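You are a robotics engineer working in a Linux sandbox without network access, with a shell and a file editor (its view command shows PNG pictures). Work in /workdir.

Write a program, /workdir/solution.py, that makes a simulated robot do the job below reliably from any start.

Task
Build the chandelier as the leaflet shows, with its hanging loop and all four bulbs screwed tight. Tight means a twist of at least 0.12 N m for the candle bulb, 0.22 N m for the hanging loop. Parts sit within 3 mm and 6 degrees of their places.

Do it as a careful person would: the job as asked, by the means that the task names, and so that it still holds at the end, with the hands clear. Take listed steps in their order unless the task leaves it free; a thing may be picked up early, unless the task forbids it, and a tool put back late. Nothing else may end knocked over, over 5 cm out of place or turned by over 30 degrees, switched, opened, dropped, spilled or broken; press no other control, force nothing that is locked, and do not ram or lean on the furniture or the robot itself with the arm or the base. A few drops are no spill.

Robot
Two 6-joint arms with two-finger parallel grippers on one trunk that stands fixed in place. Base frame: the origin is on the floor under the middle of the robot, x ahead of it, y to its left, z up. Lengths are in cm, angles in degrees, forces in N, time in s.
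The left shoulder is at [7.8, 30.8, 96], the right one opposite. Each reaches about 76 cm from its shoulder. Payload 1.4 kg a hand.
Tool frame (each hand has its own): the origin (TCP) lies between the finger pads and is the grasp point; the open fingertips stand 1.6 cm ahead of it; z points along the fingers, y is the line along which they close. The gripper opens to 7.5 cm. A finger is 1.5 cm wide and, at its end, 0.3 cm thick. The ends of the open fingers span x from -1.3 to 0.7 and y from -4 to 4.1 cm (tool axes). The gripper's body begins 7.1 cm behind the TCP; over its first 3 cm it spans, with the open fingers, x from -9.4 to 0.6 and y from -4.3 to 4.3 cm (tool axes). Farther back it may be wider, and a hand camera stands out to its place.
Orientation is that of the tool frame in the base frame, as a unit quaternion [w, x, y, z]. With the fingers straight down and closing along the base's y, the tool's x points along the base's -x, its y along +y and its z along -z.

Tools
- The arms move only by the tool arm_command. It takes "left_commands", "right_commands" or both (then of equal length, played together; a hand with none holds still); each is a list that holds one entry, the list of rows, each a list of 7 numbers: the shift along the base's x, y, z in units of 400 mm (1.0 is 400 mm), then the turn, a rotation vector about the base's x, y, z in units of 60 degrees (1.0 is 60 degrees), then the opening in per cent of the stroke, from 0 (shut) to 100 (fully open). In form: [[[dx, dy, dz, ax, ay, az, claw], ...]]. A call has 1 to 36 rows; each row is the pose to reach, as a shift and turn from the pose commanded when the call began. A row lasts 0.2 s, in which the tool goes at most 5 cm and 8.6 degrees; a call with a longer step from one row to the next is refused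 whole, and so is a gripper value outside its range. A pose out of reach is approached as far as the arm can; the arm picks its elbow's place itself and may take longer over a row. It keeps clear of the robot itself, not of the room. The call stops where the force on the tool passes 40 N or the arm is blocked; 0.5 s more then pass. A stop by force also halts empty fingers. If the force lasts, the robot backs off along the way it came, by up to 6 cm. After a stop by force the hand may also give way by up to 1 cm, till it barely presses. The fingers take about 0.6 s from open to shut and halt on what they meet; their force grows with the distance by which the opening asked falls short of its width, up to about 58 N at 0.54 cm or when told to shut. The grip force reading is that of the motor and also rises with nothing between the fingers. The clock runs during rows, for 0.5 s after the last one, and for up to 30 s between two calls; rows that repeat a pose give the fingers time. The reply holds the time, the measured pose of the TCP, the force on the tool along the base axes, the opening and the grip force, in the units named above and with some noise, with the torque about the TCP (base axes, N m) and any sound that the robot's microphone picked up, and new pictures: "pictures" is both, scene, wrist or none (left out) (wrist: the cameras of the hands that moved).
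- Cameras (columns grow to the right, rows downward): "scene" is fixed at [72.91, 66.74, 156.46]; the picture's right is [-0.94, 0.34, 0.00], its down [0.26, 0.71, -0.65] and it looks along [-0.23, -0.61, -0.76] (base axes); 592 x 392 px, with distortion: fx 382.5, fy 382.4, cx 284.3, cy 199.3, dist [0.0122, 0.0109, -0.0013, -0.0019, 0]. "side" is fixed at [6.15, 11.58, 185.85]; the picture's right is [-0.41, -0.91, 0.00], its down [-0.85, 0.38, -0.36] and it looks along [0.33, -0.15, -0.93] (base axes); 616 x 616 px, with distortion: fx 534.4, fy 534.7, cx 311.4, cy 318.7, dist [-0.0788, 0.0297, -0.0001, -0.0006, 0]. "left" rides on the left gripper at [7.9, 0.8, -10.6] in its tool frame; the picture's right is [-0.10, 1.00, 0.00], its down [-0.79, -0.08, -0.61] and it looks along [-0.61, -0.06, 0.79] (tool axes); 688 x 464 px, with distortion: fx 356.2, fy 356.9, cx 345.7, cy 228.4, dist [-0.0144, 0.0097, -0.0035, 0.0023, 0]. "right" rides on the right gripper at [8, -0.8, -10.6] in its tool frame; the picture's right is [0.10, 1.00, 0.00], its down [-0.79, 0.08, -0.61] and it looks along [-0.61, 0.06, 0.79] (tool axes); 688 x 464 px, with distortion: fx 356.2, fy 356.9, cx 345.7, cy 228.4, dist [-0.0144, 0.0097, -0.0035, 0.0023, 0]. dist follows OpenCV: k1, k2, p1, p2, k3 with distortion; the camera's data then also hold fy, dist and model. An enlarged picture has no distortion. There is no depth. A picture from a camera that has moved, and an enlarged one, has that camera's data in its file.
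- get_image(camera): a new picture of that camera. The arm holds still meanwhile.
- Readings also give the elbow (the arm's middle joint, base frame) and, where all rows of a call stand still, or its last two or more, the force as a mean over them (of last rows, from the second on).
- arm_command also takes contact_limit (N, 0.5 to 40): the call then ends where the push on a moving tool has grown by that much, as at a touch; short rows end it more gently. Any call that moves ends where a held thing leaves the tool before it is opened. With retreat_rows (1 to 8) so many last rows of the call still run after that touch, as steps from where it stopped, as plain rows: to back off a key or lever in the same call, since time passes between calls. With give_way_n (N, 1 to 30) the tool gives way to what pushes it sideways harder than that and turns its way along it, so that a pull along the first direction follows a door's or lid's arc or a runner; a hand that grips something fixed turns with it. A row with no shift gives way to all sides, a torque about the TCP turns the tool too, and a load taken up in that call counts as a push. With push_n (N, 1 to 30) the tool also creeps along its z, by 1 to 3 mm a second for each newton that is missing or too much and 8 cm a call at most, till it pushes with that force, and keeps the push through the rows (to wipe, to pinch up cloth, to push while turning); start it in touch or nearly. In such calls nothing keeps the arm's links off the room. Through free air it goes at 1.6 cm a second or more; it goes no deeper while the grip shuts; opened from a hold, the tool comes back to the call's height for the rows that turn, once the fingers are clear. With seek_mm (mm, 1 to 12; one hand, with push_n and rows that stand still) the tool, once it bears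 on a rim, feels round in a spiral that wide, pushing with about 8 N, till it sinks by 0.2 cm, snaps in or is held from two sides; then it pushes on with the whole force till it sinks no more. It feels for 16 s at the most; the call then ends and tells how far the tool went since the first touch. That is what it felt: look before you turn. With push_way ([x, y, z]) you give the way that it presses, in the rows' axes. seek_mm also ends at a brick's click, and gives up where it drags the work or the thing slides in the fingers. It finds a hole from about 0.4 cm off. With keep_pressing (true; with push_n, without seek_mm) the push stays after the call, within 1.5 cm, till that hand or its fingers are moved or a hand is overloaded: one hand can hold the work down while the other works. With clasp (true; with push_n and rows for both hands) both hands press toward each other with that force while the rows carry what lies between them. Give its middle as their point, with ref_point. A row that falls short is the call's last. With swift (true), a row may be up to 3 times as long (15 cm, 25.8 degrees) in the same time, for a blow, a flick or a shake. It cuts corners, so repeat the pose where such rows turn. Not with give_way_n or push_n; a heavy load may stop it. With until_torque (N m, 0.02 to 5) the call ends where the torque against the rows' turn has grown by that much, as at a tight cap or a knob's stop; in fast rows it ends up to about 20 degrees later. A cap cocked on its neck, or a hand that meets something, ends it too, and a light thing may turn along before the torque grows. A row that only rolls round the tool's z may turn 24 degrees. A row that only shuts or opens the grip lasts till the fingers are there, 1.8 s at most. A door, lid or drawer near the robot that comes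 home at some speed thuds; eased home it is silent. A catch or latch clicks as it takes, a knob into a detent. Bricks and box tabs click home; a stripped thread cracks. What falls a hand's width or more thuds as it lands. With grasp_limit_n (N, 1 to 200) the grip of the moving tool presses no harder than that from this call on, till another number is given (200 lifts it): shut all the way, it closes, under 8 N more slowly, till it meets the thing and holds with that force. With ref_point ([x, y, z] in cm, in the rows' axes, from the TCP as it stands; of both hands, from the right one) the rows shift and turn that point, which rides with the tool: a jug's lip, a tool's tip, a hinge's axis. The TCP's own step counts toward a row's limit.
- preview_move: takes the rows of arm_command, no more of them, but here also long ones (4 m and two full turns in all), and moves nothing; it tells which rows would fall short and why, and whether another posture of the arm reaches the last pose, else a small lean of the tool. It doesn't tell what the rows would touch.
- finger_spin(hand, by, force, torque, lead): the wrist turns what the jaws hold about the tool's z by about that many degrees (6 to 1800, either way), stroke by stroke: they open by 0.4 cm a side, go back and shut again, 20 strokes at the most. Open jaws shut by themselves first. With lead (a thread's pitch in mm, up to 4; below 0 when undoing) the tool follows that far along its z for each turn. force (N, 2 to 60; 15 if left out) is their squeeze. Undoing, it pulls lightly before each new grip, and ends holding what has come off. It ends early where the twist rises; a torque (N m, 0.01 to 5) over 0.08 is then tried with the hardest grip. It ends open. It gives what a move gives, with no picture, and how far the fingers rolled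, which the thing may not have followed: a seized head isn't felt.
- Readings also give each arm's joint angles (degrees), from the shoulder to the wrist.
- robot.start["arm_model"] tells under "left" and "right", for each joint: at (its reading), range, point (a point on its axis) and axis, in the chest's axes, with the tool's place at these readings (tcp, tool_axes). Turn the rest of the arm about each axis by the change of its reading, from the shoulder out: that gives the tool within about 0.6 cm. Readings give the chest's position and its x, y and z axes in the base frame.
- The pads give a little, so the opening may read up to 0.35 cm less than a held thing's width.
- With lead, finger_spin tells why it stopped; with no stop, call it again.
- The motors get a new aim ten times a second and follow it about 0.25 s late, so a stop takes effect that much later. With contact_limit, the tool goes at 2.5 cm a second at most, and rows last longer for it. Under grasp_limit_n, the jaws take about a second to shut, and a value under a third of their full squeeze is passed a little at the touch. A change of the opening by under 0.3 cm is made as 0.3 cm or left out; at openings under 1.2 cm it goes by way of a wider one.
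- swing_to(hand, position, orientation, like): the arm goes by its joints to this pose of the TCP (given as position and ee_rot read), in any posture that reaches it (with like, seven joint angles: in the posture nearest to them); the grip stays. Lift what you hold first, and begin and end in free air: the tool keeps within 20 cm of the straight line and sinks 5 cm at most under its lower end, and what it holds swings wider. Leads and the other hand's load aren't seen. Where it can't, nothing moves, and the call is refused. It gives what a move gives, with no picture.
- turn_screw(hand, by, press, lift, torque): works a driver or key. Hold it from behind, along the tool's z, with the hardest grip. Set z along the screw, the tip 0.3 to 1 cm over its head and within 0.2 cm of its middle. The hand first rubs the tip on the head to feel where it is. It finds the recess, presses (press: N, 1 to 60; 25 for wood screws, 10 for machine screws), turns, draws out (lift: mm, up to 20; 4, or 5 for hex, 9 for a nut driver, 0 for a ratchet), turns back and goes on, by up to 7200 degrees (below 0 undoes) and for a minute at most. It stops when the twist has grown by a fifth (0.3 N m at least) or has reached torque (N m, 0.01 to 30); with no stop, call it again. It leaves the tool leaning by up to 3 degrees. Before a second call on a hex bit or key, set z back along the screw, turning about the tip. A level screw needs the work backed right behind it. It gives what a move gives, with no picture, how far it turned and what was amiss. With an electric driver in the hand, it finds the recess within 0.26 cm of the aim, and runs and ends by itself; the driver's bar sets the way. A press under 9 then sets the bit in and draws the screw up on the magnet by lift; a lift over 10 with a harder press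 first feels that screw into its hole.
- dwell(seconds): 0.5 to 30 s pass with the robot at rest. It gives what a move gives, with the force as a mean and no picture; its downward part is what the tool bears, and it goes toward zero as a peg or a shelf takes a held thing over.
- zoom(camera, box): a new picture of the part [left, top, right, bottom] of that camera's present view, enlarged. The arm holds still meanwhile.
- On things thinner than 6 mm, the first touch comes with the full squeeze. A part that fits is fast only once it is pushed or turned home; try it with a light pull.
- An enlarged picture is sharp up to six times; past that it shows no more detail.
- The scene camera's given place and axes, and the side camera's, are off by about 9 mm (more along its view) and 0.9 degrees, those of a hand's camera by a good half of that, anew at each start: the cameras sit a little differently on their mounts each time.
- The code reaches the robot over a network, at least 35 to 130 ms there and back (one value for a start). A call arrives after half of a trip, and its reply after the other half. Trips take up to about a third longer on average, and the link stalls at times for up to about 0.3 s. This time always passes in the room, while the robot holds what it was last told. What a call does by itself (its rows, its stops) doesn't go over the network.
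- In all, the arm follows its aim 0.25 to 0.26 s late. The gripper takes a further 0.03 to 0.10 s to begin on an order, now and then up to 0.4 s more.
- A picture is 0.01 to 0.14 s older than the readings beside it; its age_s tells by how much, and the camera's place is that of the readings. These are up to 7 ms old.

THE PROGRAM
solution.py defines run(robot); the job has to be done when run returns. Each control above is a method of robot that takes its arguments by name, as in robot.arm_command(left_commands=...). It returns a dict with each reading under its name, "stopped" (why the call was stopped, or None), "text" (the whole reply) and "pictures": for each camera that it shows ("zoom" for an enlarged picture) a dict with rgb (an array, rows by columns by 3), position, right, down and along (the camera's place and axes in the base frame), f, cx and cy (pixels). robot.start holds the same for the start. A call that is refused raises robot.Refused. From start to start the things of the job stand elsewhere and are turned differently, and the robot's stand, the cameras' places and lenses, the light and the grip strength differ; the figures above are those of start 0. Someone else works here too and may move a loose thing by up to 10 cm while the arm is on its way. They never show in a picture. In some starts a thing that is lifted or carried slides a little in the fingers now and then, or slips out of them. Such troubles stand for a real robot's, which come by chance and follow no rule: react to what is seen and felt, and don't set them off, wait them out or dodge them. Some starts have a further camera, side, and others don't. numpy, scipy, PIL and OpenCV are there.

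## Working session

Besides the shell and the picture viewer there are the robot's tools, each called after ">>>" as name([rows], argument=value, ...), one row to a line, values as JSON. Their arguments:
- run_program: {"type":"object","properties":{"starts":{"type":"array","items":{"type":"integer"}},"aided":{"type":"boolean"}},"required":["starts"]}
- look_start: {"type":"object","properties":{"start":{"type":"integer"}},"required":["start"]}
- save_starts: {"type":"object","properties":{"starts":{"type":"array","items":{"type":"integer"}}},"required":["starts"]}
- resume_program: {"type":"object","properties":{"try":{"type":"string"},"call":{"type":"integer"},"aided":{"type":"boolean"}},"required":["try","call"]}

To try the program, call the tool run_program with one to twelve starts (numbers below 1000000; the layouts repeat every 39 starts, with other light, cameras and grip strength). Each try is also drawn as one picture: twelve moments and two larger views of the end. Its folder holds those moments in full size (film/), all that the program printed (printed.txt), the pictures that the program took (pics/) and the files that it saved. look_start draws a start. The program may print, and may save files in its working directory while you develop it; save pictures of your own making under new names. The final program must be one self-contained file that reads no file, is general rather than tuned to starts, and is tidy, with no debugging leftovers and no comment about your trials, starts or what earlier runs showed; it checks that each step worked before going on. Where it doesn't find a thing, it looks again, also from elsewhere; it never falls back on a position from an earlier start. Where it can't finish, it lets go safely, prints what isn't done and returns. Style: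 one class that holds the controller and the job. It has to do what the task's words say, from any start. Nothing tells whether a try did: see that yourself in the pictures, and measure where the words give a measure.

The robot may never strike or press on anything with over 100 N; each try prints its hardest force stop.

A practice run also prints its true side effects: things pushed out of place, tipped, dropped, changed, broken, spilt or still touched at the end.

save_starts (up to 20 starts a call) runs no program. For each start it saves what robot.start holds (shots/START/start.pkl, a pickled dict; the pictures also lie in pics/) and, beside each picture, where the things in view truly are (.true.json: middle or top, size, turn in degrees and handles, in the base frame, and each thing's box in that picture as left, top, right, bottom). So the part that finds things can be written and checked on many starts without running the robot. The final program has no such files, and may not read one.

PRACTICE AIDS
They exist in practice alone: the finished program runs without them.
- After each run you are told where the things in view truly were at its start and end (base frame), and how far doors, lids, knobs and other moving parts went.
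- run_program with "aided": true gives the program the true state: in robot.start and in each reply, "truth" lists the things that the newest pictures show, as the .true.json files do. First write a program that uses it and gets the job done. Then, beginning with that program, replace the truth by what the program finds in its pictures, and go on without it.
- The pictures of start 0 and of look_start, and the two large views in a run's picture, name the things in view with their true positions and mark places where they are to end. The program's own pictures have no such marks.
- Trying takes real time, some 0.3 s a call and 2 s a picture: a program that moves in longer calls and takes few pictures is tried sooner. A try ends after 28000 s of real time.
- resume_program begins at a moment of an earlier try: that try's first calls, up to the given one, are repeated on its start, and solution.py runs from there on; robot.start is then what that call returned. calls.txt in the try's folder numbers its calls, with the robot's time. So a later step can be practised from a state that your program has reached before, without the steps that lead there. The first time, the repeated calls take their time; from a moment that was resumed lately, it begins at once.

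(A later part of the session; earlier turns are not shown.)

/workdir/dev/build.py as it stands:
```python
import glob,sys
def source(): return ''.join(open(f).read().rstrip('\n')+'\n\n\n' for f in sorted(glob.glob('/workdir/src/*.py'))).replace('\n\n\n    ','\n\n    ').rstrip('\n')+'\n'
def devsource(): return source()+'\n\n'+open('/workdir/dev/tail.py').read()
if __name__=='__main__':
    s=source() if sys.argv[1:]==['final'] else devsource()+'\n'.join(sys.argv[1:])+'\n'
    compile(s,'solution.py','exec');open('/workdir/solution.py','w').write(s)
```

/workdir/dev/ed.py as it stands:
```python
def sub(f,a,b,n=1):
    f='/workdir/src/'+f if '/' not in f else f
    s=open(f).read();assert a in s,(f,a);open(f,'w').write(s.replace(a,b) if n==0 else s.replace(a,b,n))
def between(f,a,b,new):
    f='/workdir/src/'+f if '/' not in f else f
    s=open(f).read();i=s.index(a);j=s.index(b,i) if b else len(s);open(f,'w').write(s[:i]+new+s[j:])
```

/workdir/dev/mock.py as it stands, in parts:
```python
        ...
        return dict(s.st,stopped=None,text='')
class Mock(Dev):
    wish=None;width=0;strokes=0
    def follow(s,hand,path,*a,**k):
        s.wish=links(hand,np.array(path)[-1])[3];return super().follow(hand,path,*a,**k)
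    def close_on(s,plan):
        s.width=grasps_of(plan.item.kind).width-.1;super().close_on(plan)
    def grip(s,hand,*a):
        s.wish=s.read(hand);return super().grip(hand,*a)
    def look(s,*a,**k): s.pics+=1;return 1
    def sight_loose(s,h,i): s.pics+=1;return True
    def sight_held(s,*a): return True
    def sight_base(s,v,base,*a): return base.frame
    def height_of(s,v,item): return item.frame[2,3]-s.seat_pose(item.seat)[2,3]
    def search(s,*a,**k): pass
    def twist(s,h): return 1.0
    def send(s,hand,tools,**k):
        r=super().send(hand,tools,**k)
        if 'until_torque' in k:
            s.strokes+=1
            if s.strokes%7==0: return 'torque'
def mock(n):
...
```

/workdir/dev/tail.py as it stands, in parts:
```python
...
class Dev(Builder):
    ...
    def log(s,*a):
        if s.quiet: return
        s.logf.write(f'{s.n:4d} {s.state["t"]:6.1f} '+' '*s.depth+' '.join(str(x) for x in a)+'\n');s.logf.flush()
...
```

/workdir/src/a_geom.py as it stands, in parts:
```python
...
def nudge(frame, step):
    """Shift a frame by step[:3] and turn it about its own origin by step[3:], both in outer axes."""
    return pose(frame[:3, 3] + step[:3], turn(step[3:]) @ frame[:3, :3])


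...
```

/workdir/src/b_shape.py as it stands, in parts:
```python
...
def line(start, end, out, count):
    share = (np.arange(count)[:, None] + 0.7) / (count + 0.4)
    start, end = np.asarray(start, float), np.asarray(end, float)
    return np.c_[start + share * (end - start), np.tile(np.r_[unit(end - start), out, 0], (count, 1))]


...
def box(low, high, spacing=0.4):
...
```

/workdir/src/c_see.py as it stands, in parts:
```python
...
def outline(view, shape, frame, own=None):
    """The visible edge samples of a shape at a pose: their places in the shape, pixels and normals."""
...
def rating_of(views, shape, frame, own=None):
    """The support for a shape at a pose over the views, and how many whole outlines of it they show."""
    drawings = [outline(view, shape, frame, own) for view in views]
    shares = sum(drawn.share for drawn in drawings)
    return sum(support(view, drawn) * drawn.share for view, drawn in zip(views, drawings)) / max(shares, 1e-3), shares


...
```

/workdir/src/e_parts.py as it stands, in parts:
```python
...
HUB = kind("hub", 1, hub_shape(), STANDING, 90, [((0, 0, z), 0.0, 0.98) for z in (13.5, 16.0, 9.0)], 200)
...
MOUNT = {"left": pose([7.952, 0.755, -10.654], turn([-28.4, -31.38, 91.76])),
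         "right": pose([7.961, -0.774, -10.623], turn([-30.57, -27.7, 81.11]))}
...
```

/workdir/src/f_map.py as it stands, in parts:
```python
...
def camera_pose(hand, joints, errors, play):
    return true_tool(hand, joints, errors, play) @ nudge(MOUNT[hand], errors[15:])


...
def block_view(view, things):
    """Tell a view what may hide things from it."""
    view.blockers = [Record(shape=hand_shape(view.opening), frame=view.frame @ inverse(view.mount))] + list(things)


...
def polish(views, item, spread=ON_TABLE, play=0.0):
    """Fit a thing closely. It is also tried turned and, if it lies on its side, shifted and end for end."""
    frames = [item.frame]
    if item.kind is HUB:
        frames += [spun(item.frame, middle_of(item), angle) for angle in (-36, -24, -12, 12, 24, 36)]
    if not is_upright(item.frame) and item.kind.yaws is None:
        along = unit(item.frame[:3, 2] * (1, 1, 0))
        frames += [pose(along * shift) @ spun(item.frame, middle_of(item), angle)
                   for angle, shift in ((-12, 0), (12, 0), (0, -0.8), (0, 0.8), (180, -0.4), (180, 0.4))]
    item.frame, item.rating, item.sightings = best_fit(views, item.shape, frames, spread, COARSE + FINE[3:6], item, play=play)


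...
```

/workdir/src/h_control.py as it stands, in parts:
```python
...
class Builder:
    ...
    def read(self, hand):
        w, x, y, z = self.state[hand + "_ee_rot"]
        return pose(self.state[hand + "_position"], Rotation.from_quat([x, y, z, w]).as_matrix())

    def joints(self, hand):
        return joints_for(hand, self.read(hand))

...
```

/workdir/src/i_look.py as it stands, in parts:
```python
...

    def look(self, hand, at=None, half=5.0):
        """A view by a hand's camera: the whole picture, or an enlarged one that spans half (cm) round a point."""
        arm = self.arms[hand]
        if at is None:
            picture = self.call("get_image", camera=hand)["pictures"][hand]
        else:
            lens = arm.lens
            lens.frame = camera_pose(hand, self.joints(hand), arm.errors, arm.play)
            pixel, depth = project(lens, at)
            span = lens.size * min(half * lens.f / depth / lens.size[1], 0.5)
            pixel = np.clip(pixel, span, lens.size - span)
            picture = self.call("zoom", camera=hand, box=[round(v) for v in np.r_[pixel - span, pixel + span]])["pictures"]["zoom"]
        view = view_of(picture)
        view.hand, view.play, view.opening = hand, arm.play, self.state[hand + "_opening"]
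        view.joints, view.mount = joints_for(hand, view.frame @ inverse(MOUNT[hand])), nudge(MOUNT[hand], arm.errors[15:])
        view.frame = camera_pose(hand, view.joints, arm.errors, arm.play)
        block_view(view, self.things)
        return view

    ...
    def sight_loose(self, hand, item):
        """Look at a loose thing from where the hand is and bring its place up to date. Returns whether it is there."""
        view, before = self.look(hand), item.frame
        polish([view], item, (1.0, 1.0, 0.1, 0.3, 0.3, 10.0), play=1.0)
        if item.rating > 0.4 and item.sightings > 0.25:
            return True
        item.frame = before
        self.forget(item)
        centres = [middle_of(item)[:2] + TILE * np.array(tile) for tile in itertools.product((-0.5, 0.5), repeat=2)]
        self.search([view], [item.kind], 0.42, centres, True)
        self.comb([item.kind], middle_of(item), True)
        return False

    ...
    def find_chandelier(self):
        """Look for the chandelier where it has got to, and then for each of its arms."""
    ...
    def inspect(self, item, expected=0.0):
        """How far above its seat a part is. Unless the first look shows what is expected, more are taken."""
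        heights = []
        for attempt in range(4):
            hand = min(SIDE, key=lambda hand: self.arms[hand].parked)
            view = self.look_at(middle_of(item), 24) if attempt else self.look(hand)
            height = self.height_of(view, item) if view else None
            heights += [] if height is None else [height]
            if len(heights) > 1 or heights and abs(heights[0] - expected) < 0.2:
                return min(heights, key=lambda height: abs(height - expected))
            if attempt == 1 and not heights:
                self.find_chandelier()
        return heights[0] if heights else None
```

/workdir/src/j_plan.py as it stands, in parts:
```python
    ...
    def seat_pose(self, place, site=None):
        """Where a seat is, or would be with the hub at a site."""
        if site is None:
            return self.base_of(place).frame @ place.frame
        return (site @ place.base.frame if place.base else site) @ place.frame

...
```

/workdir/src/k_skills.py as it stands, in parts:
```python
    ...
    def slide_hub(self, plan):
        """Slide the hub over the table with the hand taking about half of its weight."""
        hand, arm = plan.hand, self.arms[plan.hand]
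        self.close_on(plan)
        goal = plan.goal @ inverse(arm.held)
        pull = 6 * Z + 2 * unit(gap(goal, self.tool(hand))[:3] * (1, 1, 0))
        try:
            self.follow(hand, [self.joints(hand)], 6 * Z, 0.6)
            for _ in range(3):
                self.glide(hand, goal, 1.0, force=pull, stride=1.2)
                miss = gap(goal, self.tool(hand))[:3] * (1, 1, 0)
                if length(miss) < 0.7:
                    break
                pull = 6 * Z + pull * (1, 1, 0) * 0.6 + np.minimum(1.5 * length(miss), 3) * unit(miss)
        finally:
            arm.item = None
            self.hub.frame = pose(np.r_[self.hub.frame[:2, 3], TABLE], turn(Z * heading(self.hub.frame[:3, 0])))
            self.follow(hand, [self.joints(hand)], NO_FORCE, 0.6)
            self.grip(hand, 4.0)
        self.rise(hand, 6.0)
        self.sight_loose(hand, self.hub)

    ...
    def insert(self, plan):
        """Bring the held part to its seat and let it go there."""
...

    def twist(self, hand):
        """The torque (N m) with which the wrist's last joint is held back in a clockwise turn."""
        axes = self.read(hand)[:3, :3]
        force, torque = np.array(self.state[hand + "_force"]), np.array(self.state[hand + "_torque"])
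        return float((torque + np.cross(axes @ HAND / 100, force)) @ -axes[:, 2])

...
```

View /workdir/dev/m1.png

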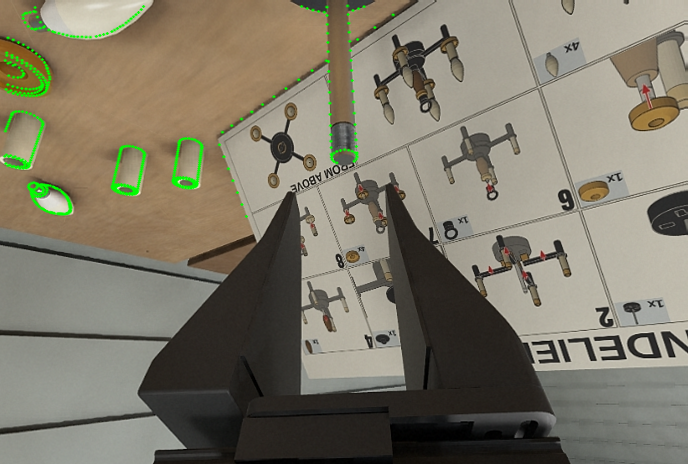

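```bash
cd /workdir && cat > /tmp/p4.py <<'EOF'
import sys; sys.path.insert(0,'/workdir/dev')
from ed import *
sub('f_map.py','    if item.kind is HUB:','    if item.kind is HUB and rating_of(views, item.shape, item.frame, item)[1] > 0.5:')
sub('i_look.py','''        polish([view], item, (1.0, 1.0, 0.1, 0.3, 0.3, 10.0), play=1.0)
        if item.rating > 0.4 and item.sightings > 0.25:''','''        share = outline(view, item.shape, before, item).share
        polish([view], item, (1.0, 1.0, 0.1, 0.3, 0.3, 10.0), play=1.0)
        if item.rating > 0.4 and item.sightings > min(0.25, 0.6 * share):''')
sub('k_skills.py','''        self.sight_loose(hand, self.hub)''','''        self.find_chandelier()''')
M='/workdir/dev/mock.py'
between(M,'    def look(s','    def twist','''    def look(s,*a,**k):
        s.pics+=1
        return super().look(*a,**k) if VISION else 1
    if not VISION:
        def sight_loose(s,h,i): s.pics+=1;return True
        def sight_held(s,*a): return True
        def sight_base(s,v,base,*a): return base.frame
        def height_of(s,v,item): return item.frame[2,3]-s.seat_pose(item.seat)[2,3]
        def search(s,*a,**k): pass
''')
sub(M,'class Mock(Dev):','''    def get_image(s,camera,box=None):
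        b=s.b;arm=b.arms[camera];L=arm.lens;size=np.array([688,464]);f,c=356.,np.array([345.,228.])
        if box is not None:
            k=688/(box[2]-box[0]);f*=k;c=(c-box[:2])*k
        cam=b.read(camera)@MOUNT[camera];im=np.full((464,688,3),(200,160,110),np.uint8)
        v=Record(f=f,centre=c,size=size,frame=camera_pose(camera,b.joints(camera),arm.errors,arm.play),opening=s.st[camera+'_opening'],mount=nudge(MOUNT[camera],arm.errors[15:]));block_view(v,b.things)
        for t in b.things:
            d=outline(v,t.shape,t.frame,t)
            for p,a in zip(d.pixels,d.across):
                p=p-a*0.9;e=np.array([-a[1],a[0]])*d.scale*0.17
                cv2.line(im,tuple(np.round((p-e)*16).astype(int)),tuple(np.round((p+e)*16).astype(int)),(60,50,40),1,cv2.LINE_AA,4)
        pic=dict(rgb=im,f=f,cx=c[0],cy=c[1],position=cam[:3,3],right=cam[:3,0],down=cam[:3,1],along=cam[:3,2])
        return dict(s.st,stopped=None,text='',pictures={camera if box is None else 'zoom':pic})
    def zoom(s,camera,box): return s.get_image(camera,box)
VISION=bool(os.environ.get('V'))
class Mock(Dev):''')
EOF
python /tmp/p4.py; cd dev; (V=1 timeout 570 python mock.py 9 > /tmp/a.txt 2>&1 & V=1 timeout 570 python mock.py 3 > /tmp/b.txt 2>&1; wait; cat /tmp/a.txt /tmp/b.txt)
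```

```text
The chandelier is built.
9 calls 710 t 1372 pics 146 cpu 114 seated 20
The chandelier is built.
3 calls 670 t 1316 pics 140 cpu 115 seated 20
```

```bash
cd /workdir && python dev/build.py
```

```text
(no output)
```

>>> run_program(starts=[0,1,2,3,5,8,9,13])

```text
start 0: the program ran to its end; ended at 539 s after 287 calls; force stops 0; side effects: lamp loop is still touched; picture: runs/025_start0/film.png
truly, at the start (base frame, cm): chandelier hub middle [36.3, -8.4, 83.2], turned 24.0 degrees; chandelier arm middle [33.5, 20.9, 80.7], turned 90.0 degrees; candle cup middle [61.3, 13.6, 74.8], turned -15.0 degrees; candle sleeve middle [68.5, -33.2, 76.6], turned -89.0 degrees; chandelier arm middle [38.7, 20.9, 80.7], turned 90.0 degrees; candle cup middle [48.0, 45.9, 74.8], turned 95.0 degrees; candle sleeve middle [51.6, -29.0, 76.6], turned -50.0 degrees; chandelier arm middle [43.9, 20.9, 80.7], turned 90.0 degrees; candle cup middle [66.3, -0.5, 74.8], turned 49.0 degrees; candle sleeve middle [36.9, -58.6, 76.6], turned -65.0 degrees; chandelier arm middle [49.1, 20.9, 80.7], turned 90.0 degrees; candle cup middle [43.8, 4.5, 74.8], turned -42.0 degrees; candle sleeve middle [58.5, -37.4, 76.6], turned 82.0 degrees; hub cover middle [36.7, -43.9, 75.5], turned -35.0 degrees; oak column middle [36.8, -19.1, 77.9], turned 99.0 degrees; brass collar middle [60.1, -22.1, 74.8], turned 79.0 degrees
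truly, at the end (base frame, cm): chandelier hub middle [37.4, -0.3, 83.2], turned 42.0 degrees; chandelier arm middle [31.6, -5.7, 80.1], turned -136.0 degrees; candle cup middle [61.3, 13.6, 74.8], turned -15.0 degrees; candle sleeve middle [68.5, -33.2, 76.6], turned -89.0 degrees; chandelier arm middle [43.3, 5.0, 80.1], turned 42.0 degrees; candle cup middle [48.0, 45.9, 74.8], turned 95.0 degrees; candle sleeve middle [51.6, -29.0, 76.6], turned -50.0 degrees; chandelier arm middle [42.7, -6.1, 80.1], turned -48.0 degrees; candle cup middle [66.3, -0.5, 74.8], turned 49.0 degrees; candle sleeve middle [36.9, -58.6, 76.6], turned -65.0 degrees; chandelier arm middle [32.1, 5.6, 80.1], turned 133.0 degrees; candle cup middle [38.4, 40.6, 74.8], turned 107.0 degrees; candle sleeve middle [58.5, -37.4, 76.6], turned 82.0 degrees; hub cover middle [37.4, -0.3, 80.3], turned -54.0 degrees; oak column middle [37.5, -0.3, 85.7], turned 50.0 degrees; brass collar middle [37.5, -0.3, 90.4], turned 121.0 degrees
Traceback (most recent call last):
  File "solution.py", line 377, in match
    clear, cosine, sine, seen = cv2.split(sample(field, (pixels + 0.5) / shrink - 0.5, cv2.BORDER_CONSTANT))
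                                          ~~~~~~^^^^^^^^^^^^^^^^^^^^^^^^^^^^^^^^^^^^^^^^^^^^^^^^^^^^^^^^^^^
  File "solution.py", line 326, in sample
    return cv2.remap(image, pixels, None, cv2.INTER_LINEAR, borderMode=border)
           ~~~~~~~~~^^^^^^^^^^^^^^^^^^^^^^^^^^^^^^^^^^^^^^^^^^^^^^^^^^^^^^^^^^
cv2.error: OpenCV(4.12.0) /io/opencv/modules/imgproc/src/imgwarp.cpp:1713: error: (-215:Assertion failed) dst.cols < SHRT_MAX && dst.rows < SHRT_MAX && src.cols < SHRT_MAX && src.rows < SHRT_MAX in function 'remap'

calls 287 cpu 106 MB 539 seated 8

start 1: the program ran to its end; ended at 526 s after 271 calls; force stops 0; side effects: none; picture: runs/025_start1/film.png
truly, at the start (base frame, cm): chandelier hub middle [54.4, -9.4, 83.2], turned -101.0 degrees; chandelier arm middle [28.5, 15.9, 80.7], turned 90.0 degrees; candle cup middle [54.7, 31.1, 74.8], turned -171.0 degrees; candle sleeve middle [29.8, -55.7, 76.6], turned -170.0 degrees; chandelier arm middle [33.7, 15.9, 80.7], turned 90.0 degrees; candle cup middle [59.1, 16.2, 74.8], turned 155.0 degrees; candle sleeve middle [59.7, -37.0, 76.6], turned -90.0 degrees; chandelier arm middle [38.9, 15.9, 80.7], turned 90.0 degrees; candle cup middle [32.5, 1.1, 74.8], turned 5.0 degrees; candle sleeve middle [44.9, -41.2, 76.6], turned -92.0 degrees; chandelier arm middle [44.1, 15.9, 80.7], turned 90.0 degrees; candle cup middle [52.7, -30.3, 74.8], turned 142.0 degrees; candle sleeve middle [53.6, -40.7, 76.6], turned -1.0 degrees; hub cover middle [43.1, -58.9, 75.5], turned -23.0 degrees; oak column middle [26.6, -44.6, 77.9], turned 87.0 degrees; brass collar middle [73.0, -37.7, 74.8], turned 78.0 degrees
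truly, at the end (base frame, cm): chandelier hub middle [33.4, -6.1, 83.2], turned -134.0 degrees; chandelier arm middle [27.8, -0.5, 80.1], turned 135.0 degrees; candle cup middle [54.7, 31.1, 74.8], turned -171.0 degrees; candle sleeve middle [29.8, -55.7, 76.6], turned -170.0 degrees; chandelier arm middle [27.8, -11.6, 80.1], turned -136.0 degrees; candle cup middle [59.1, 16.2, 74.8], turned 155.0 degrees; candle sleeve middle [59.7, -37.0, 76.6], turned -90.0 degrees; chandelier arm middle [39.0, -0.4, 80.1], turned 46.0 degrees; candle cup middle [42.1, 33.2, 74.8], turned 109.0 degrees; candle sleeve middle [44.9, -41.2, 76.6], turned -92.0 degrees; chandelier arm middle [39.1, -11.6, 80.1], turned -44.0 degrees; candle cup middle [52.7, -30.3, 74.8], turned 142.0 degrees; candle sleeve middle [53.6, -40.7, 76.6], turned -1.0 degrees; hub cover middle [33.4, -6.1, 80.3], turned -111.0 degrees; oak column middle [33.4, -6.1, 85.7], turned -124.0 degrees; brass collar middle [73.0, -37.7, 74.8], turned 78.0 degrees
Setback: the right arm was stopped: stopped in row 4 (right hand): the held thing left the tool; the commanded pose is now the measured one.
Setback: the seat of the hub cover is not where it was.
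Setback: the fingers do not get down beside the brass collar.
Setback: the right arm cannot reach its aim.
Setback: no hand can move the brass collar.
Setback: no hand can move the brass collar.
Traceback (most recent call last):
  File "solution.py", line 2101, in persist
    self.recover()
    ~~~~~~~~~~~~^^
  File "solution.py", line 2228, in _rec
    if s.setbacks>3: raise RuntimeError('dev abort')
                     ^^^^^^^^^^^^^^^^^^^^^^^^^^^^^^^
RuntimeError: dev abort
calls 271 cpu 80 MB 363 seated 6

start 2: the program ran to its end; ended at 776 s after 392 calls; force stops 0; side effects: none; picture: runs/025_start2/film.png
truly, at the start (base frame, cm): chandelier hub middle [53.1, 5.6, 83.2], turned 177.0 degrees; chandelier arm middle [23.5, 20.9, 80.7], turned 90.0 degrees; candle cup middle [45.2, 37.6, 74.8], turned 89.0 degrees; candle sleeve middle [37.3, -7.5, 76.6], turned -144.0 degrees; chandelier arm middle [28.7, 20.9, 80.7], turned 90.0 degrees; candle cup middle [39.9, 6.0, 74.8], turned 85.0 degrees; candle sleeve middle [58.5, -29.6, 76.6], turned -19.0 degrees; chandelier arm middle [33.9, 20.9, 80.7], turned 90.0 degrees; candle cup middle [32.9, 44.0, 74.8], turned 38.0 degrees; candle sleeve middle [25.4, -41.0, 76.6], turned 172.0 degrees; chandelier arm middle [39.1, 20.9, 80.7], turned 90.0 degrees; candle cup middle [45.7, -23.1, 74.8], turned -68.0 degrees; candle sleeve middle [62.1, -23.0, 76.6], turned -171.0 degrees; hub cover middle [23.9, -51.6, 75.5], turned 104.0 degrees; oak column middle [39.9, -31.5, 77.9], turned -6.0 degrees; brass collar middle [36.5, -23.4, 74.8], turned 124.0 degrees
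truly, at the end (base frame, cm): chandelier hub middle [31.0, -1.3, 83.2], turned 136.0 degrees; chandelier arm middle [25.3, 4.2, 80.1], turned 136.0 degrees; candle cup middle [45.2, 37.6, 74.8], turned 89.0 degrees; candle sleeve middle [48.9, -31.6, 76.6], turned 35.0 degrees; chandelier arm middle [22.0, -4.8, 76.9], turned -119.0 degrees; candle cup middle [48.8, 26.2, 74.8], turned -140.0 degrees; candle sleeve middle [58.5, -29.6, 76.6], turned -19.0 degrees; chandelier arm middle [36.5, 4.4, 80.1], turned 46.0 degrees; candle cup middle [32.9, 44.0, 74.8], turned 38.0 degrees; candle sleeve middle [25.4, -41.0, 76.6], turned 172.0 degrees; chandelier arm middle [36.7, -6.8, 80.1], turned -44.0 degrees; candle cup middle [45.7, -23.1, 74.8], turned -68.0 degrees; candle sleeve middle [62.1, -23.0, 76.6], turned -171.0 degrees; hub cover middle [31.0, -1.3, 80.7], turned 129.0 degrees; oak column middle [39.9, -31.5, 77.9], turned -6.0 degrees; brass collar middle [36.5, -23.4, 74.8], turned 124.0 degrees
Setback: the arm does not go onto its seat.
Setback: the hub cover is not where it was.
Setback: the seat of the hub cover is not where it was.
Setback: the hub cover has stuck above its place.
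Setback: the hub cover has stuck above its place.
Traceback (most recent call last):
  File "solution.py", line 2101, in persist
    self.recover()
    ~~~~~~~~~~~~^^
  File "solution.py", line 2228, in _rec
    if s.setbacks>3: raise RuntimeError('dev abort')
                     ^^^^^^^^^^^^^^^^^^^^^^^^^^^^^^^
RuntimeError: dev abort
calls 392 cpu 156 MB 363 seated 4

start 3: the program ran to its end; ended at 1175 s after 535 calls; force stops 0; side effects: none; picture: runs/025_start3/film.png
truly, at the start (base frame, cm): chandelier hub middle [42.7, 12.9, 83.2], turned -88.0 degrees; chandelier arm middle [28.5, 30.9, 80.7], turned 90.0 degrees; candle cup middle [56.4, 48.6, 74.8], turned 124.0 degrees; candle sleeve middle [53.1, 11.4, 76.6], turned 108.0 degrees; chandelier arm middle [33.7, 30.9, 80.7], turned 90.0 degrees; candle cup middle [60.2, 22.4, 74.8], turned -75.0 degrees; candle sleeve middle [48.8, -9.8, 76.6], turned 23.0 degrees; chandelier arm middle [38.9, 30.9, 80.7], turned 90.0 degrees; candle cup middle [34.7, 43.1, 74.8], turned -78.0 degrees; candle sleeve middle [54.9, -24.1, 76.6], turned 6.0 degrees; chandelier arm middle [44.1, 30.9, 80.7], turned 90.0 degrees; candle cup middle [27.4, 17.4, 74.8], turned -17.0 degrees; candle sleeve middle [41.4, -18.2, 76.6], turned 2.0 degrees; hub cover middle [29.6, -39.4, 75.5], turned -4.0 degrees; oak column middle [50.2, 2.9, 77.9], turned 117.0 degrees; brass collar middle [58.5, 7.7, 74.8], turned 165.0 degrees
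truly, at the end (base frame, cm): chandelier hub middle [33.5, 2.5, 83.2], turned -110.0 degrees; chandelier arm middle [26.1, 5.3, 80.1], turned 159.0 degrees; candle cup middle [56.4, 48.6, 74.8], turned 124.0 degrees; candle sleeve middle [53.1, 11.4, 76.6], turned 108.0 degrees; chandelier arm middle [41.0, 0.0, 80.1], turned -18.0 degrees; candle cup middle [60.2, 22.4, 74.8], turned -75.0 degrees; candle sleeve middle [48.8, -9.8, 76.6], turned 23.0 degrees; chandelier arm middle [31.0, -4.9, 80.1], turned -108.0 degrees; candle cup middle [34.7, 43.1, 74.8], turned -78.0 degrees; candle sleeve middle [54.9, -24.1, 76.6], turned 6.0 degrees; chandelier arm middle [36.1, 10.0, 80.1], turned 72.0 degrees; candle cup middle [29.3, 20.0, 74.8], turned 28.0 degrees; candle sleeve middle [41.4, -18.2, 76.6], turned 2.0 degrees; hub cover middle [33.5, 2.5, 80.3], turned 95.0 degrees; oak column middle [33.5, 2.4, 85.7], turned 45.0 degrees; brass collar middle [33.5, 2.6, 90.4], turned 154.0 degrees
Setback: the fingers have missed the hanging loop.
Setback: the hanging loop does not show on its thread.
Setback: the fingers have missed the hanging loop.
Traceback (most recent call last):
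  File "solution.py", line 377, in match
    clear, cosine, sine, seen = cv2.split(sample(field, (pixels + 0.5) / shrink - 0.5, cv2.BORDER_CONSTANT))
                                          ~~~~~~^^^^^^^^^^^^^^^^^^^^^^^^^^^^^^^^^^^^^^^^^^^^^^^^^^^^^^^^^^^
  File "solution.py", line 326, in sample
    return cv2.remap(image, pixels, None, cv2.INTER_LINEAR, borderMode=border)
           ~~~~~~~~~^^^^^^^^^^^^^^^^^^^^^^^^^^^^^^^^^^^^^^^^^^^^^^^^^^^^^^^^^^
cv2.error: OpenCV(4.12.0) /io/opencv/modules/imgproc/src/imgwarp.cpp:1713: error: (-215:Assertion failed) dst.cols < SHRT_MAX && dst.rows < SHRT_MAX && src.cols < SHRT_MAX && src.rows < SHRT_MAX in function 'remap'

calls 535 cpu 150 MB 582 seated 8

start 5: the program ran to its end; ended at 626 s after 337 calls; force stops 0; side effects: none; picture: runs/025_start5/film.png
truly, at the start (base frame, cm): chandelier hub middle [45.5, -2.3, 83.2], turned 6.0 degrees; chandelier arm middle [33.5, 20.9, 80.7], turned 90.0 degrees; candle cup middle [58.6, 23.1, 74.8], turned 56.0 degrees; candle sleeve middle [42.8, -12.3, 76.6], turned -1.0 degrees; chandelier arm middle [38.7, 20.9, 80.7], turned 90.0 degrees; candle cup middle [60.3, 37.2, 74.8], turned 126.0 degrees; candle sleeve middle [65.4, -14.8, 76.6], turned -112.0 degrees; chandelier arm middle [43.9, 20.9, 80.7], turned 90.0 degrees; candle cup middle [65.9, -2.6, 74.8], turned 160.0 degrees; candle sleeve middle [55.2, -53.6, 76.6], turned 81.0 degrees; chandelier arm middle [49.1, 20.9, 80.7], turned 90.0 degrees; candle cup middle [63.9, 8.6, 74.8], turned -3.0 degrees; candle sleeve middle [52.3, -48.9, 76.6], turned -176.0 degrees; hub cover middle [34.3, -50.7, 75.5], turned 80.0 degrees; oak column middle [48.7, -16.7, 77.9], turned 93.0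 degrees; brass collar middle [56.8, -9.8, 74.8], turned 127.0 degrees
truly, at the end (base frame, cm): chandelier hub middle [37.6, 0.1, 83.2], turned 45.0 degrees; chandelier arm middle [32.1, -5.6, 80.1], turned -134.0 degrees; candle cup middle [58.6, 23.1, 74.8], turned 56.0 degrees; candle sleeve middle [45.5, -16.8, 76.6], turned 3.0 degrees; chandelier arm middle [32.0, 5.7, 80.1], turned 135.0 degrees; candle cup middle [60.3, 37.2, 74.8], turned 126.0 degrees; candle sleeve middle [65.4, -14.8, 76.6], turned -112.0 degrees; chandelier arm middle [43.1, 5.7, 80.1], turned 45.0 degrees; candle cup middle [65.9, -2.6, 74.8], turned 160.0 degrees; candle sleeve middle [55.2, -53.6, 76.6], turned 81.0 degrees; chandelier arm middle [43.2, -5.5, 80.1], turned -45.0 degrees; candle cup middle [63.9, 8.6, 74.8], turned -3.0 degrees; candle sleeve middle [52.3, -48.9, 76.6], turned -176.0 degrees; hub cover middle [37.6, 0.0, 80.3], turned 84.0 degrees; oak column middle [37.6, 0.1, 85.7], turned -171.0 degrees; brass collar middle [37.6, 0.1, 90.4], turned 115.0 degrees
Setback: the right arm was stopped: stopped in row 9 (right hand): the held thing left the tool; the commanded pose is now the measured one.
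Setback: the hanging loop does not show on its thread.
Setback: the hanging loop has fallen off its seat.
Setback: no hand can move the hanging loop.
Traceback (most recent call last):
  File "solution.py", line 2101, in persist
    self.recover()
    ~~~~~~~~~~~~^^
  File "solution.py", line 2228, in _rec
    if s.setbacks>3: raise RuntimeError('dev abort')
                     ^^^^^^^^^^^^^^^^^^^^^^^^^^^^^^^
RuntimeError: dev abort
calls 337 cpu 116 MB 366 seated 7

start 8: the program ran to its end; ended at 735 s after 326 calls; force stops 0; side effects: none; picture: runs/025_start8/film.png
truly, at the start (base frame, cm): chandelier hub middle [38.0, -4.2, 83.2], turned 6.0 degrees; chandelier arm middle [33.5, 15.9, 80.7], turned 90.0 degrees; candle cup middle [59.9, 28.1, 74.8], turned -93.0 degrees; candle sleeve middle [64.2, -9.7, 76.6], turned 40.0 degrees; chandelier arm middle [38.7, 15.9, 80.7], turned 90.0 degrees; candle cup middle [58.0, 19.0, 74.8], turned 68.0 degrees; candle sleeve middle [64.2, -39.1, 76.6], turned -15.0 degrees; chandelier arm middle [43.9, 15.9, 80.7], turned 90.0 degrees; candle cup middle [46.5, 38.4, 74.8], turned 137.0 degrees; candle sleeve middle [56.9, -27.0, 76.6], turned 92.0 degrees; chandelier arm middle [49.1, 15.9, 80.7], turned 90.0 degrees; candle cup middle [65.3, 10.3, 74.8], turned 153.0 degrees; candle sleeve middle [54.6, -52.4, 76.6], turned 56.0 degrees; hub cover middle [42.6, -58.3, 75.5], turned 52.0 degrees; oak column middle [54.8, -12.9, 77.9], turned -137.0 degrees; brass collar middle [63.0, -53.7, 74.8], turned 29.0 degrees
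truly, at the end (base frame, cm): chandelier hub middle [38.0, -4.9, 83.2], turned 42.0 degrees; chandelier arm middle [33.1, 16.1, 81.2], turned 84.0 degrees; candle cup middle [59.9, 28.1, 74.8], turned -93.0 degrees; candle sleeve middle [64.2, -9.7, 76.6], turned 40.0 degrees; chandelier arm middle [32.7, 1.0, 80.1], turned 132.0 degrees; candle cup middle [58.0, 19.0, 74.8], turned 68.0 degrees; candle sleeve middle [64.2, -39.1, 76.6], turned -15.0 degrees; chandelier arm middle [43.8, 0.4, 80.1], turned 42.0 degrees; candle cup middle [46.5, 38.4, 74.8], turned 137.0 degrees; candle sleeve middle [56.9, -27.0, 76.6], turned 92.0 degrees; chandelier arm middle [43.4, -10.7, 80.1], turned -47.0 degrees; candle cup middle [65.3, 10.3, 74.8], turned 153.0 degrees; candle sleeve middle [54.6, -52.4, 76.6], turned 56.0 degrees; hub cover middle [42.6, -58.3, 75.5], turned 52.0 degrees; oak column middle [54.8, -12.9, 77.9], turned -137.0 degrees; brass collar middle [63.0, -53.7, 74.8], turned 29.0 degrees
Setback: the arm does not go onto its seat.
Setback: the arm is not where it was.
Setback: a arm is not to be found.
Setback: a arm is not to be found.
Traceback (most recent call last):
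  File "solution.py", line 2101, in persist
    self.recover()
    ~~~~~~~~~~~~^^
  File "solution.py", line 2228, in _rec
    if s.setbacks>3: raise RuntimeError('dev abort')
                     ^^^^^^^^^^^^^^^^^^^^^^^^^^^^^^^
RuntimeError: dev abort
calls 326 cpu 174 MB 363 seated 3

start 9: the program ran to its end; ended at 748 s after 381 calls; force stops 0; side effects: none; picture: runs/025_start9/film.png
truly, at the start (base frame, cm): chandelier hub middle [54.4, 14.4, 83.2], turned 172.0 degrees; chandelier arm middle [28.5, 30.9, 80.7], turned 90.0 degrees; candle cup middle [38.3, 52.5, 74.8], turned 78.0 degrees; candle sleeve middle [36.4, -3.4, 76.6], turned 88.0 degrees; chandelier arm middle [33.7, 30.9, 80.7], turned 90.0 degrees; candle cup middle [50.6, 54.1, 74.8], turned 69.0 degrees; candle sleeve middle [55.3, -26.2, 76.6], turned 94.0 degrees; chandelier arm middle [38.9, 30.9, 80.7], turned 90.0 degrees; candle cup middle [55.2, 3.1, 74.8], turned -177.0 degrees; candle sleeve middle [25.1, 8.1, 76.6], turned -77.0 degrees; chandelier arm middle [44.1, 30.9, 80.7], turned 90.0 degrees; candle cup middle [33.5, 6.1, 74.8], turned 97.0 degrees; candle sleeve middle [55.2, -11.1, 76.6], turned 149.0 degrees; hub cover middle [30.4, -38.2, 75.5], turned 64.0 degrees; oak column middle [31.6, -28.0, 77.9], turned -137.0 degrees; brass collar middle [44.9, -7.1, 74.8], turned -128.0 degrees
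truly, at the end (base frame, cm): chandelier hub middle [35.5, 6.2, 83.2], turned -151.0 degrees; chandelier arm middle [39.4, -0.6, 80.1], turned -60.0 degrees; candle cup middle [38.3, 52.5, 74.8], turned 78.0 degrees; candle sleeve middle [51.3, 19.0, 76.6], turned 133.0 degrees; chandelier arm middle [42.4, 10.1, 80.1], turned 29.0 degrees; candle cup middle [50.6, 54.1, 74.8], turned 69.0 degrees; candle sleeve middle [55.3, -26.2, 76.6], turned 94.0 degrees; chandelier arm middle [31.7, 13.2, 80.1], turned 119.0 degrees; candle cup middle [55.2, 3.1, 74.8], turned -177.0 degrees; candle sleeve middle [23.4, 8.5, 76.6], turned -99.0 degrees; chandelier arm middle [28.6, 2.4, 80.1], turned -150.0 degrees; candle cup middle [47.6, -19.2, 74.8], turned 112.0 degrees; candle sleeve middle [55.2, -11.1, 76.6], turned 149.0 degrees; hub cover middle [35.5, 6.2, 80.3], turned 177.0 degrees; oak column middle [35.5, 6.2, 85.7], turned 178.0 degrees; brass collar middle [35.5, 6.2, 90.4], turned -114.0 degrees
Setback: the seat of the hub cover is not where it was.
Setback: the hanging loop does not show on its thread.
Setback: the hanging loop has fallen off its seat.
Setback: no hand can move the hanging loop.
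Setback: no hand can move the hanging loop.
Traceback (most recent call last):
  File "solution.py", line 2101, in persist
    self.recover()
    ~~~~~~~~~~~~^^
  File "solution.py", line 2228, in _rec
    if s.setbacks>3: raise RuntimeError('dev abort')
                     ^^^^^^^^^^^^^^^^^^^^^^^^^^^^^^^
RuntimeError: dev abort
calls 381 cpu 134 MB 362 seated 7

start 13: the program ran to its end; ended at 909 s after 363 calls; force stops 0; side effects: none; picture: runs/025_start13/film.png
truly, at the start (base frame, cm): chandelier hub middle [48.0, -4.0, 83.2], turned -17.0 degrees; chandelier arm middle [23.5, 15.9, 80.7], turned 90.0 degrees; candle cup middle [61.2, 25.9, 74.8], turned -160.0 degrees; candle sleeve middle [37.1, -6.8, 76.6], turned 150.0 degrees; chandelier arm middle [28.7, 15.9, 80.7], turned 90.0 degrees; candle cup middle [48.1, 24.4, 74.8], turned 125.0 degrees; candle sleeve middle [52.3, -29.6, 76.6], turned 41.0 degrees; chandelier arm middle [33.9, 15.9, 80.7], turned 90.0 degrees; candle cup middle [33.0, 30.6, 74.8], turned -129.0 degrees; candle sleeve middle [68.2, -45.7, 76.6], turned 117.0 degrees; chandelier arm middle [39.1, 15.9, 80.7], turned 90.0 degrees; candle cup middle [59.0, 9.5, 74.8], turned 178.0 degrees; candle sleeve middle [59.0, -18.0, 76.6], turned 32.0 degrees; hub cover middle [49.7, -59.8, 75.5], turned 157.0 degrees; oak column middle [54.1, -39.4, 77.9], turned 67.0 degrees; brass collar middle [44.7, -22.6, 74.8], turned 28.0 degrees
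truly, at the end (base frame, cm): chandelier hub middle [31.4, -4.9, 83.2], turned -46.0 degrees; chandelier arm middle [20.7, -19.0, 79.6], turned 81.0 degrees; candle cup middle [61.2, 25.9, 74.8], turned -160.0 degrees; candle sleeve middle [41.5, -30.5, 76.6], turned 112.0 degrees; chandelier arm middle [25.8, 0.7, 80.1], turned 135.0 degrees; candle cup middle [48.1, 24.4, 74.8], turned 125.0 degrees; candle sleeve middle [52.3, -29.6, 76.6], turned 41.0 degrees; chandelier arm middle [36.9, -10.6, 80.1], turned -45.0 degrees; candle cup middle [33.0, 30.6, 74.8], turned -129.0 degrees; candle sleeve middle [68.2, -45.7, 76.6], turned 117.0 degrees; chandelier arm middle [37.0, 0.6, 80.1], turned 44.0 degrees; candle cup middle [59.0, 9.5, 74.8], turned 178.0 degrees; candle sleeve middle [59.0, -18.0, 76.6], turned 32.0 degrees; hub cover middle [49.7, -59.8, 75.5], turned 157.0 degrees; oak column middle [54.1, -39.4, 77.9], turned 67.0 degrees; brass collar middle [44.7, -22.6, 74.8], turned 28.0 degrees
Setback: the arm is not where it was.
Setback: the arm has fallen off its seat.
Setback: the arm is not where it was.
Setback: a arm is not to be found.
Setback: a arm is not to be found.
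Traceback (most recent call last):
  File "solution.py", line 2101, in persist
    self.recover()
    ~~~~~~~~~~~~^^
  File "solution.py", line 2228, in _rec
    if s.setbacks>3: raise RuntimeError('dev abort')
                     ^^^^^^^^^^^^^^^^^^^^^^^^^^^^^^^
RuntimeError: dev abort
calls 363 cpu 219 MB 363 seated 3
```

```bash
cd /workdir; cat > dev/lg.sh <<'EOF'
#!/bin/bash
# lg.sh run from to [all]
awk -v a=$2 -v b=$3 '$1>=a && $1<=b' /workdir/runs/$1/log.txt | grep -v -e ' comb \[hub, arm\]' -e '-> comb True' -e '-> sight_held' -e ' mount $' -e '-> mount False' | if [ -z "$4" ]; then grep -v '^ *[0-9]* *[0-9.]* *\. '; else cat; fi | sed -E 's/ +/ /g; s/\[ /[/g; s/ \]/]/g; s/([ [-])0\./\1./g' | cut -c1-${W:-190}
EOF
chmod +x dev/lg.sh; dev/lg.sh 025_start0 70 135
```

```text
 70 176.9 -> sight_loose True bulb@[53.84 36.52 75.78] .81 
 70 176.9 -> make_room False cpu 9.5
 70 176.9 make_room
 70 176.9 -> in_the_way [[loop@[50.69 -7.1 75.02], [seat:loop0]]] 
 70 176.9 -> choose_spot {cost=18.45 item=loop@[50.69 -7.1 75.02] hand=right grasp=<[-. .46 .66] tilt 68 yaw -90> opening=5.12 holder=None goal=<[39.3 -55.58 75.79] tilt 74 yaw 150>} cpu 8.3
 70 176.9 take
 73 195.6 -> sight_loose True loop@[50.88 -6.99 75.04] .55 
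 77 200.7 -> grip 2.78 
 78 202.1 set_down
 80 206.7 fit sight_held .69 share .54 [.27 -.01 .19 .2 .34 .23]
 83 210.2 -> grip 3.88 
 85 211.6 -> sight_loose True loop@[40.42 -53.03 75.03] .57 
 85 211.6 -> make_room False cpu 9.7
 85 211.6 make_room
 85 211.6 -> in_the_way [] 
 85 211.6 -> choose_slide {cost=0.75 item=hub@[36.18 -8.51 83.2] hand=right grasp=<[. . 13.5] tilt 15 yaw 180> opening=3.38 goal=<[37.5 . 74.] tilt 0 yaw 45>} 
 85 211.6 slide_hub
 87 216.8 -> sight_loose True hub@[36.31 -8.5 83.22] .86 
 90 221.1 -> grip .96 
 94 227.8 -> grip 3.96 
 95 229.4 find_chandelier
 97 232.4 fit sight_base .83 share 1.00 [.34 -.51 .02 .13 -.13 44.56]
 97 232.4 -> make_room False cpu 2.3
 97 232.4 make_room
 97 232.4 -> choose_site {cost=10.41 frame=<[37.65 -.04 74.] tilt 0 yaw 45> start=<[37.65 -.04 74.] tilt 0 yaw 45> stays=True} cpu 1.2
 97 232.4 -> in_the_way [] 
 97 232.4 -> make_room True cpu 1.4
 97 232.4 mount
 97 232.4 -> choose {cost=0.45 item=arm@[48.92 20.83 80.7] seat=seat:arm90 hand=left grasp=<[9.6 . 10.2] tilt 8 yaw 90> opening=4.16 drop=0.00 yaw=0.00} cpu .6
 97 232.4 take
 100 244.7 -> sight_loose True arm@[49. 20.77 80.64] .71 
 103 248.4 -> grip 1.68 
 104 250.2 insert
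 105 256.3 feel_in
 107 256.3 fit sight_held .70 share 1.59 [-.15 -.02 -.12 -.04 -.11 -.1]
 107 256.3 fit sight_base .86 share 1.41 [-.03 -. .11 .08 .01 .22]
 107 256.3 -> aim_at <[35.51 2.09 74.12] tilt 0 yaw 135> 
 110 258.2 fit sight_held .69 share 1.61 [-. . -. . .02 -.04]
 110 258.2 fit sight_base .84 share 1.43 [-.06 -.06 .2 -.03 .05 -.05]
 110 258.2 -> aim_at <[35.44 2.02 74.21] tilt 0 yaw 135> 
 112 261.0 tip [-.11 -.12 .18]
 113 264.8 tip [-.16 -.27 .11]
 114 265.7 feel_in
 116 265.7 fit sight_held .68 share 1.60 [. -. . .02 .01 .04]
 116 265.7 fit sight_base .85 share 1.43 [.01 -.02 .17 .07 -.04 -.1]
 116 265.7 -> aim_at <[35.46 2.01 74.17] tilt 0 yaw 135> 
 119 267.2 fit sight_held .70 share 1.60 [-. . -. -.02 -.03 -.01]
 119 267.2 fit sight_base .86 share 1.41 [-.01 .16 .07 .2 .02 .04]
 119 267.2 -> aim_at <[35.45 2.16 74.08] tilt 0 yaw 135> 
 121 270.4 tip [-.11 .25 .23]
 122 274.2 tip [.11 -.14 -.7]
 122 274.2 -> feel_in <[35.56 2.02 74.08] tilt 0 yaw 135> cpu 1.0
 122 274.2 tip [. . 1.36]
 122 274.2 rock_down
 122 274.2 tip [. . 1.36]
 125 281.1 -> grip 2.98 
 126 282.4 finish
 126 282.4 inspect
 127 282.4 fit sight_base .88 share .71 [.1 .03 .12 .08 -.02 .06]
 127 282.4 fit height_of .62 share .93 [.08 -.04 . -.34 .29 .35]
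 127 282.4 -> height_of .00 
 127 282.4 -> inspect .00 
 127 282.4 mount
 127 282.4 -> choose {cost=0.28 item=arm@[38.52 20.81 80.7] seat=seat:arm0 hand=left grasp=<[9.6 . 10.2] tilt 15 yaw 90> opening=4.16 drop=0.00 yaw=0.00} cpu .6
 127 282.4 take
 129 286.4 -> sight_loose True arm@[38.56 20.79 80.65] .78 
 132 290.1 -> grip 1.68 
 133 291.9 insert
 134 295.0 feel_in
```

```bash
cd /workdir; cat > dev/st.py <<'EOF'
import sys,glob,re,collections
tot=collections.defaultdict(lambda:[0,0])
for d in sorted(glob.glob(f'/workdir/runs/{sys.argv[1]}_*')):
    L=open(d+'/log.txt').read().split('\n');kind=None;out=[];cur=None
    for l in L:
        m=re.search(r'-> choose \{cost=\S+ item=(\w+)@.*hand=(\w).* tilt (\d+) yaw (\S+)>',l)
        if m: kind=m[1];out.append(f'\n  {l.split()[0]} {kind} {m[2]} t{m[3]} y{m[4]}:')
        w=l.split()
        if len(w)>2 and w[2]=='feel_in': cur=[];out.append(cur);tot[kind][0]+=1
        elif len(w)>2 and w[2]=='tip' and cur is not None: cur.append(re.findall(r'-?\d+\.\d*',l.split('tip')[1]))
        elif '-> feel_in <' in l: cur.append('OK');cur=None;tot[kind][1]+=1
        elif '-> inspect' in l: out.append(' h'+w[4])
    if len(sys.argv)>2:
        txt=''.join(o if isinstance(o,str) else ' ['+' '.join(x if isinstance(x,str) else ','.join(str(round(float(v)*100)) for v in x) for x in o[-2-('OK' in o):])+f'{"*"*(len(o)-2-("OK" in o))}]' for o in out)
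        print(d.split('/')[-1]+''.join('\n'+t for t in txt.split('\n') if re.search(sys.argv[2],t)))
print({k:f'{v[1]}/{v[0]}' for k,v in tot.items()})
EOF
python dev/st.py 025 .
```

```text
025_start0
  97 arm l t8 y90: [-11,-12,18 -16,-27,11] [-11,25,23 11,-14,-70 OK] h0.00
  127 arm l t15 y90: [-6,-7,-51 -5,0,-124 OK] h-0.09
  147 arm l t45 y120: [4,20,-66 18,25,-99 OK**] h0.04
  171 arm l t0 y-30: [-1,-4,-16 -6,-8,-111 OK**] h0.10
  195 cover r t38 y-150: [-16,5,-26 0,-17,-112 OK] h-0.00
  217 column r t23 y-90: [-26,21,2 -9,-3,-105 OK] h-0.03
  238 collar r t23 y180: [-9,13,0 -16,6,-110 OK] h0.06
  258 loop r t82 y90: [-25,6,-29 3,-22,-78 OK*] hEXC
025_start1
  96 arm l t15 y90: [17,5,8 -15,-5,-102 OK*] h-0.04
  119 arm l t0 y90: [-20,3,34 -12,-9,-87 OK] h0.03
  139 arm l t45 y120: [12,19,-43 24,30,-117 OK**] h0.12
  163 arm r t23 y30: [-26,-5,14 -23,-18,-71 OK**] h0.10
  188 cover r t15 y-135:
  197 cover r t38 y-165: []
  216 cover r t15 y-150: [-24,4,-21 -10,-18,-117 OK**] h0.16
  242 column r t15 y75: [1,-11,-20 -4,-19,-98 OK] h0.01
  263 collar r t45 y150:
  269 collar r t45 y150:
025_start13
  95 arm l t15 y90: [11,13,12 -7,-1,-95 OK] h-0.05
  116 arm l t0 y90: [-19,-2,37 -3,-20,-25 OK] h0.05
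  136 arm l t38 y120:
  150 arm l t38 y120: [27,-33,21 -6,-14,-116 OK**] h0.01
  174 arm l t52 y-150: [-53,44,-56 -28,28,-108 OK**]
  221 arm r t15 y90:
025_start2
  110 arm l t15 y90: [29,32,21 15,6,-95 OK**] h-0.03
  134 arm l t8 y90: [13,2,-20 23,14,-89 OK] h0.17
  154 arm l t30 y120: [23,1,50 10,14,-134 OK] h0.11
  176 arm l t15 y-30: [26,-5,17 -31,-44,-9**] [11,-9,57 -45,-10,5] [15,-8,53 -58,3,0] [16,-8,15 -98,11,-16*] [-46,-8,8 -20,-20,204**]
  244 arm l t15 y-30: [15,-3,56 -31,-28,-11 OK]
  322 cover r t15 y45:
  325 cover r t38 y180: []
  344 cover r t38 y180: [-4,-41,-36 -12,-28,-113 OK**] h0.50
  370 cover r t15 y105: [-30,18,9 -10,-4,-121 OK] h0.55
025_start3
  81 arm l t0 y90: [0,-1,-37 -18,-4,-90 OK**] h0.08
  105 arm l t15 y90: [-13,0,-56 -26,-4,-106 OK**] h-0.08
  129 arm l t8 y75: [2,-39,26 -20,-1,-101 OK*] h0.16
  153 arm l t0 y-15: [7,10,-7 -69,-17,-105*] [-10,25,-11 -37,-32,-30**] [9,9,16 -62,12,-101] [12,8,-10 -51,19,-111*] [-10,36,-28 -23,8,-84 OK] h0.14
  217 cover r t38 y90: [14,-17,0 -10,-26,-114 OK*] h0.06
  241 column l t23 y90: [15,22,9 -14,13,-60 OK] h0.10
  263 collar l t23 y150: [-8,19,-29 -13,14,-90 OK**] h0.07
  288 loop r t82 y90: [-7,3,-38 -9,1,-64 OK] h0.56 hEXC
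025_start5
  69 arm l t15 y90: [-9,-12,-62 -9,-6,-126 OK] h-0.10
  90 arm l t8 y90: [15,-8,-51 5,-11,-97 OK] h0.05
  110 arm l t52 y120: [13,9,11 -13,-19,-86 OK*] h-0.04
  132 arm l t0 y-30: [-11,-12,-35 -20,-24,-99 OK] h-0.04
  153 cover r t38 y-165: [-30,18,4 -24,-12,-119 OK*] h-0.03
  177 column r t23 y135: [22,-39,11 -16,-18,-100 OK**] h0.03
  202 collar r t23 y-120: [11,-15,5 3,-16,-77 OK*] h0.01
  225 loop r t68 y-90: [-23,9,-11 0,-20,-66 OK]
025_start8
  54 arm l t15 y90: [-10,-8,-49 -20,-18,-121 OK] h-0.09
  75 arm l t0 y90: [-3,-22,-42 12,-3,-94 OK] h0.04
  95 arm l t38 y150: [36,-9,23 3,-2,-120 OK] h-0.01
  115 arm r t30 y30: [-13,16,31 -18,-27,3] [11,-16,34 -47,-34,-2**] [26,4,-5 -65,-11,-13*] [-10,10,42 1,-46,7] [4,-40,-24 -17,-31,134***]
025_start9
  109 arm l t15 y90: [-11,-7,-43 -21,-12,-123 OK] h-0.08
  129 arm l t8 y90: [-33,-11,18 -12,-11,4**] [-4,30,14 0,2,-87 OK**] h-0.03
  166 arm l t8 y90: [-19,-16,85 11,7,-126 OK] h0.06
  186 arm l t0 y0: [-7,19,19 11,-13,-93 OK] h-0.04
  206 cover r t38 y-120: []
  226 cover r t30 y120: [27,-28,10 7,-29,-101 OK] h0.03
  247 column r t23 y-90: [25,-21,8 6,-18,-94 OK*] h0.12
  270 collar r t23 y105: [-4,7,-12 11,-16,-141 OK] h0.07
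  292 loop r t60 y-90: [-23,9,-5 4,6,-62 OK]
{'arm': '31/47', 'cover': '7/10', 'column': '5/5', 'collar': '4/4', 'loop': '4/4'}
```

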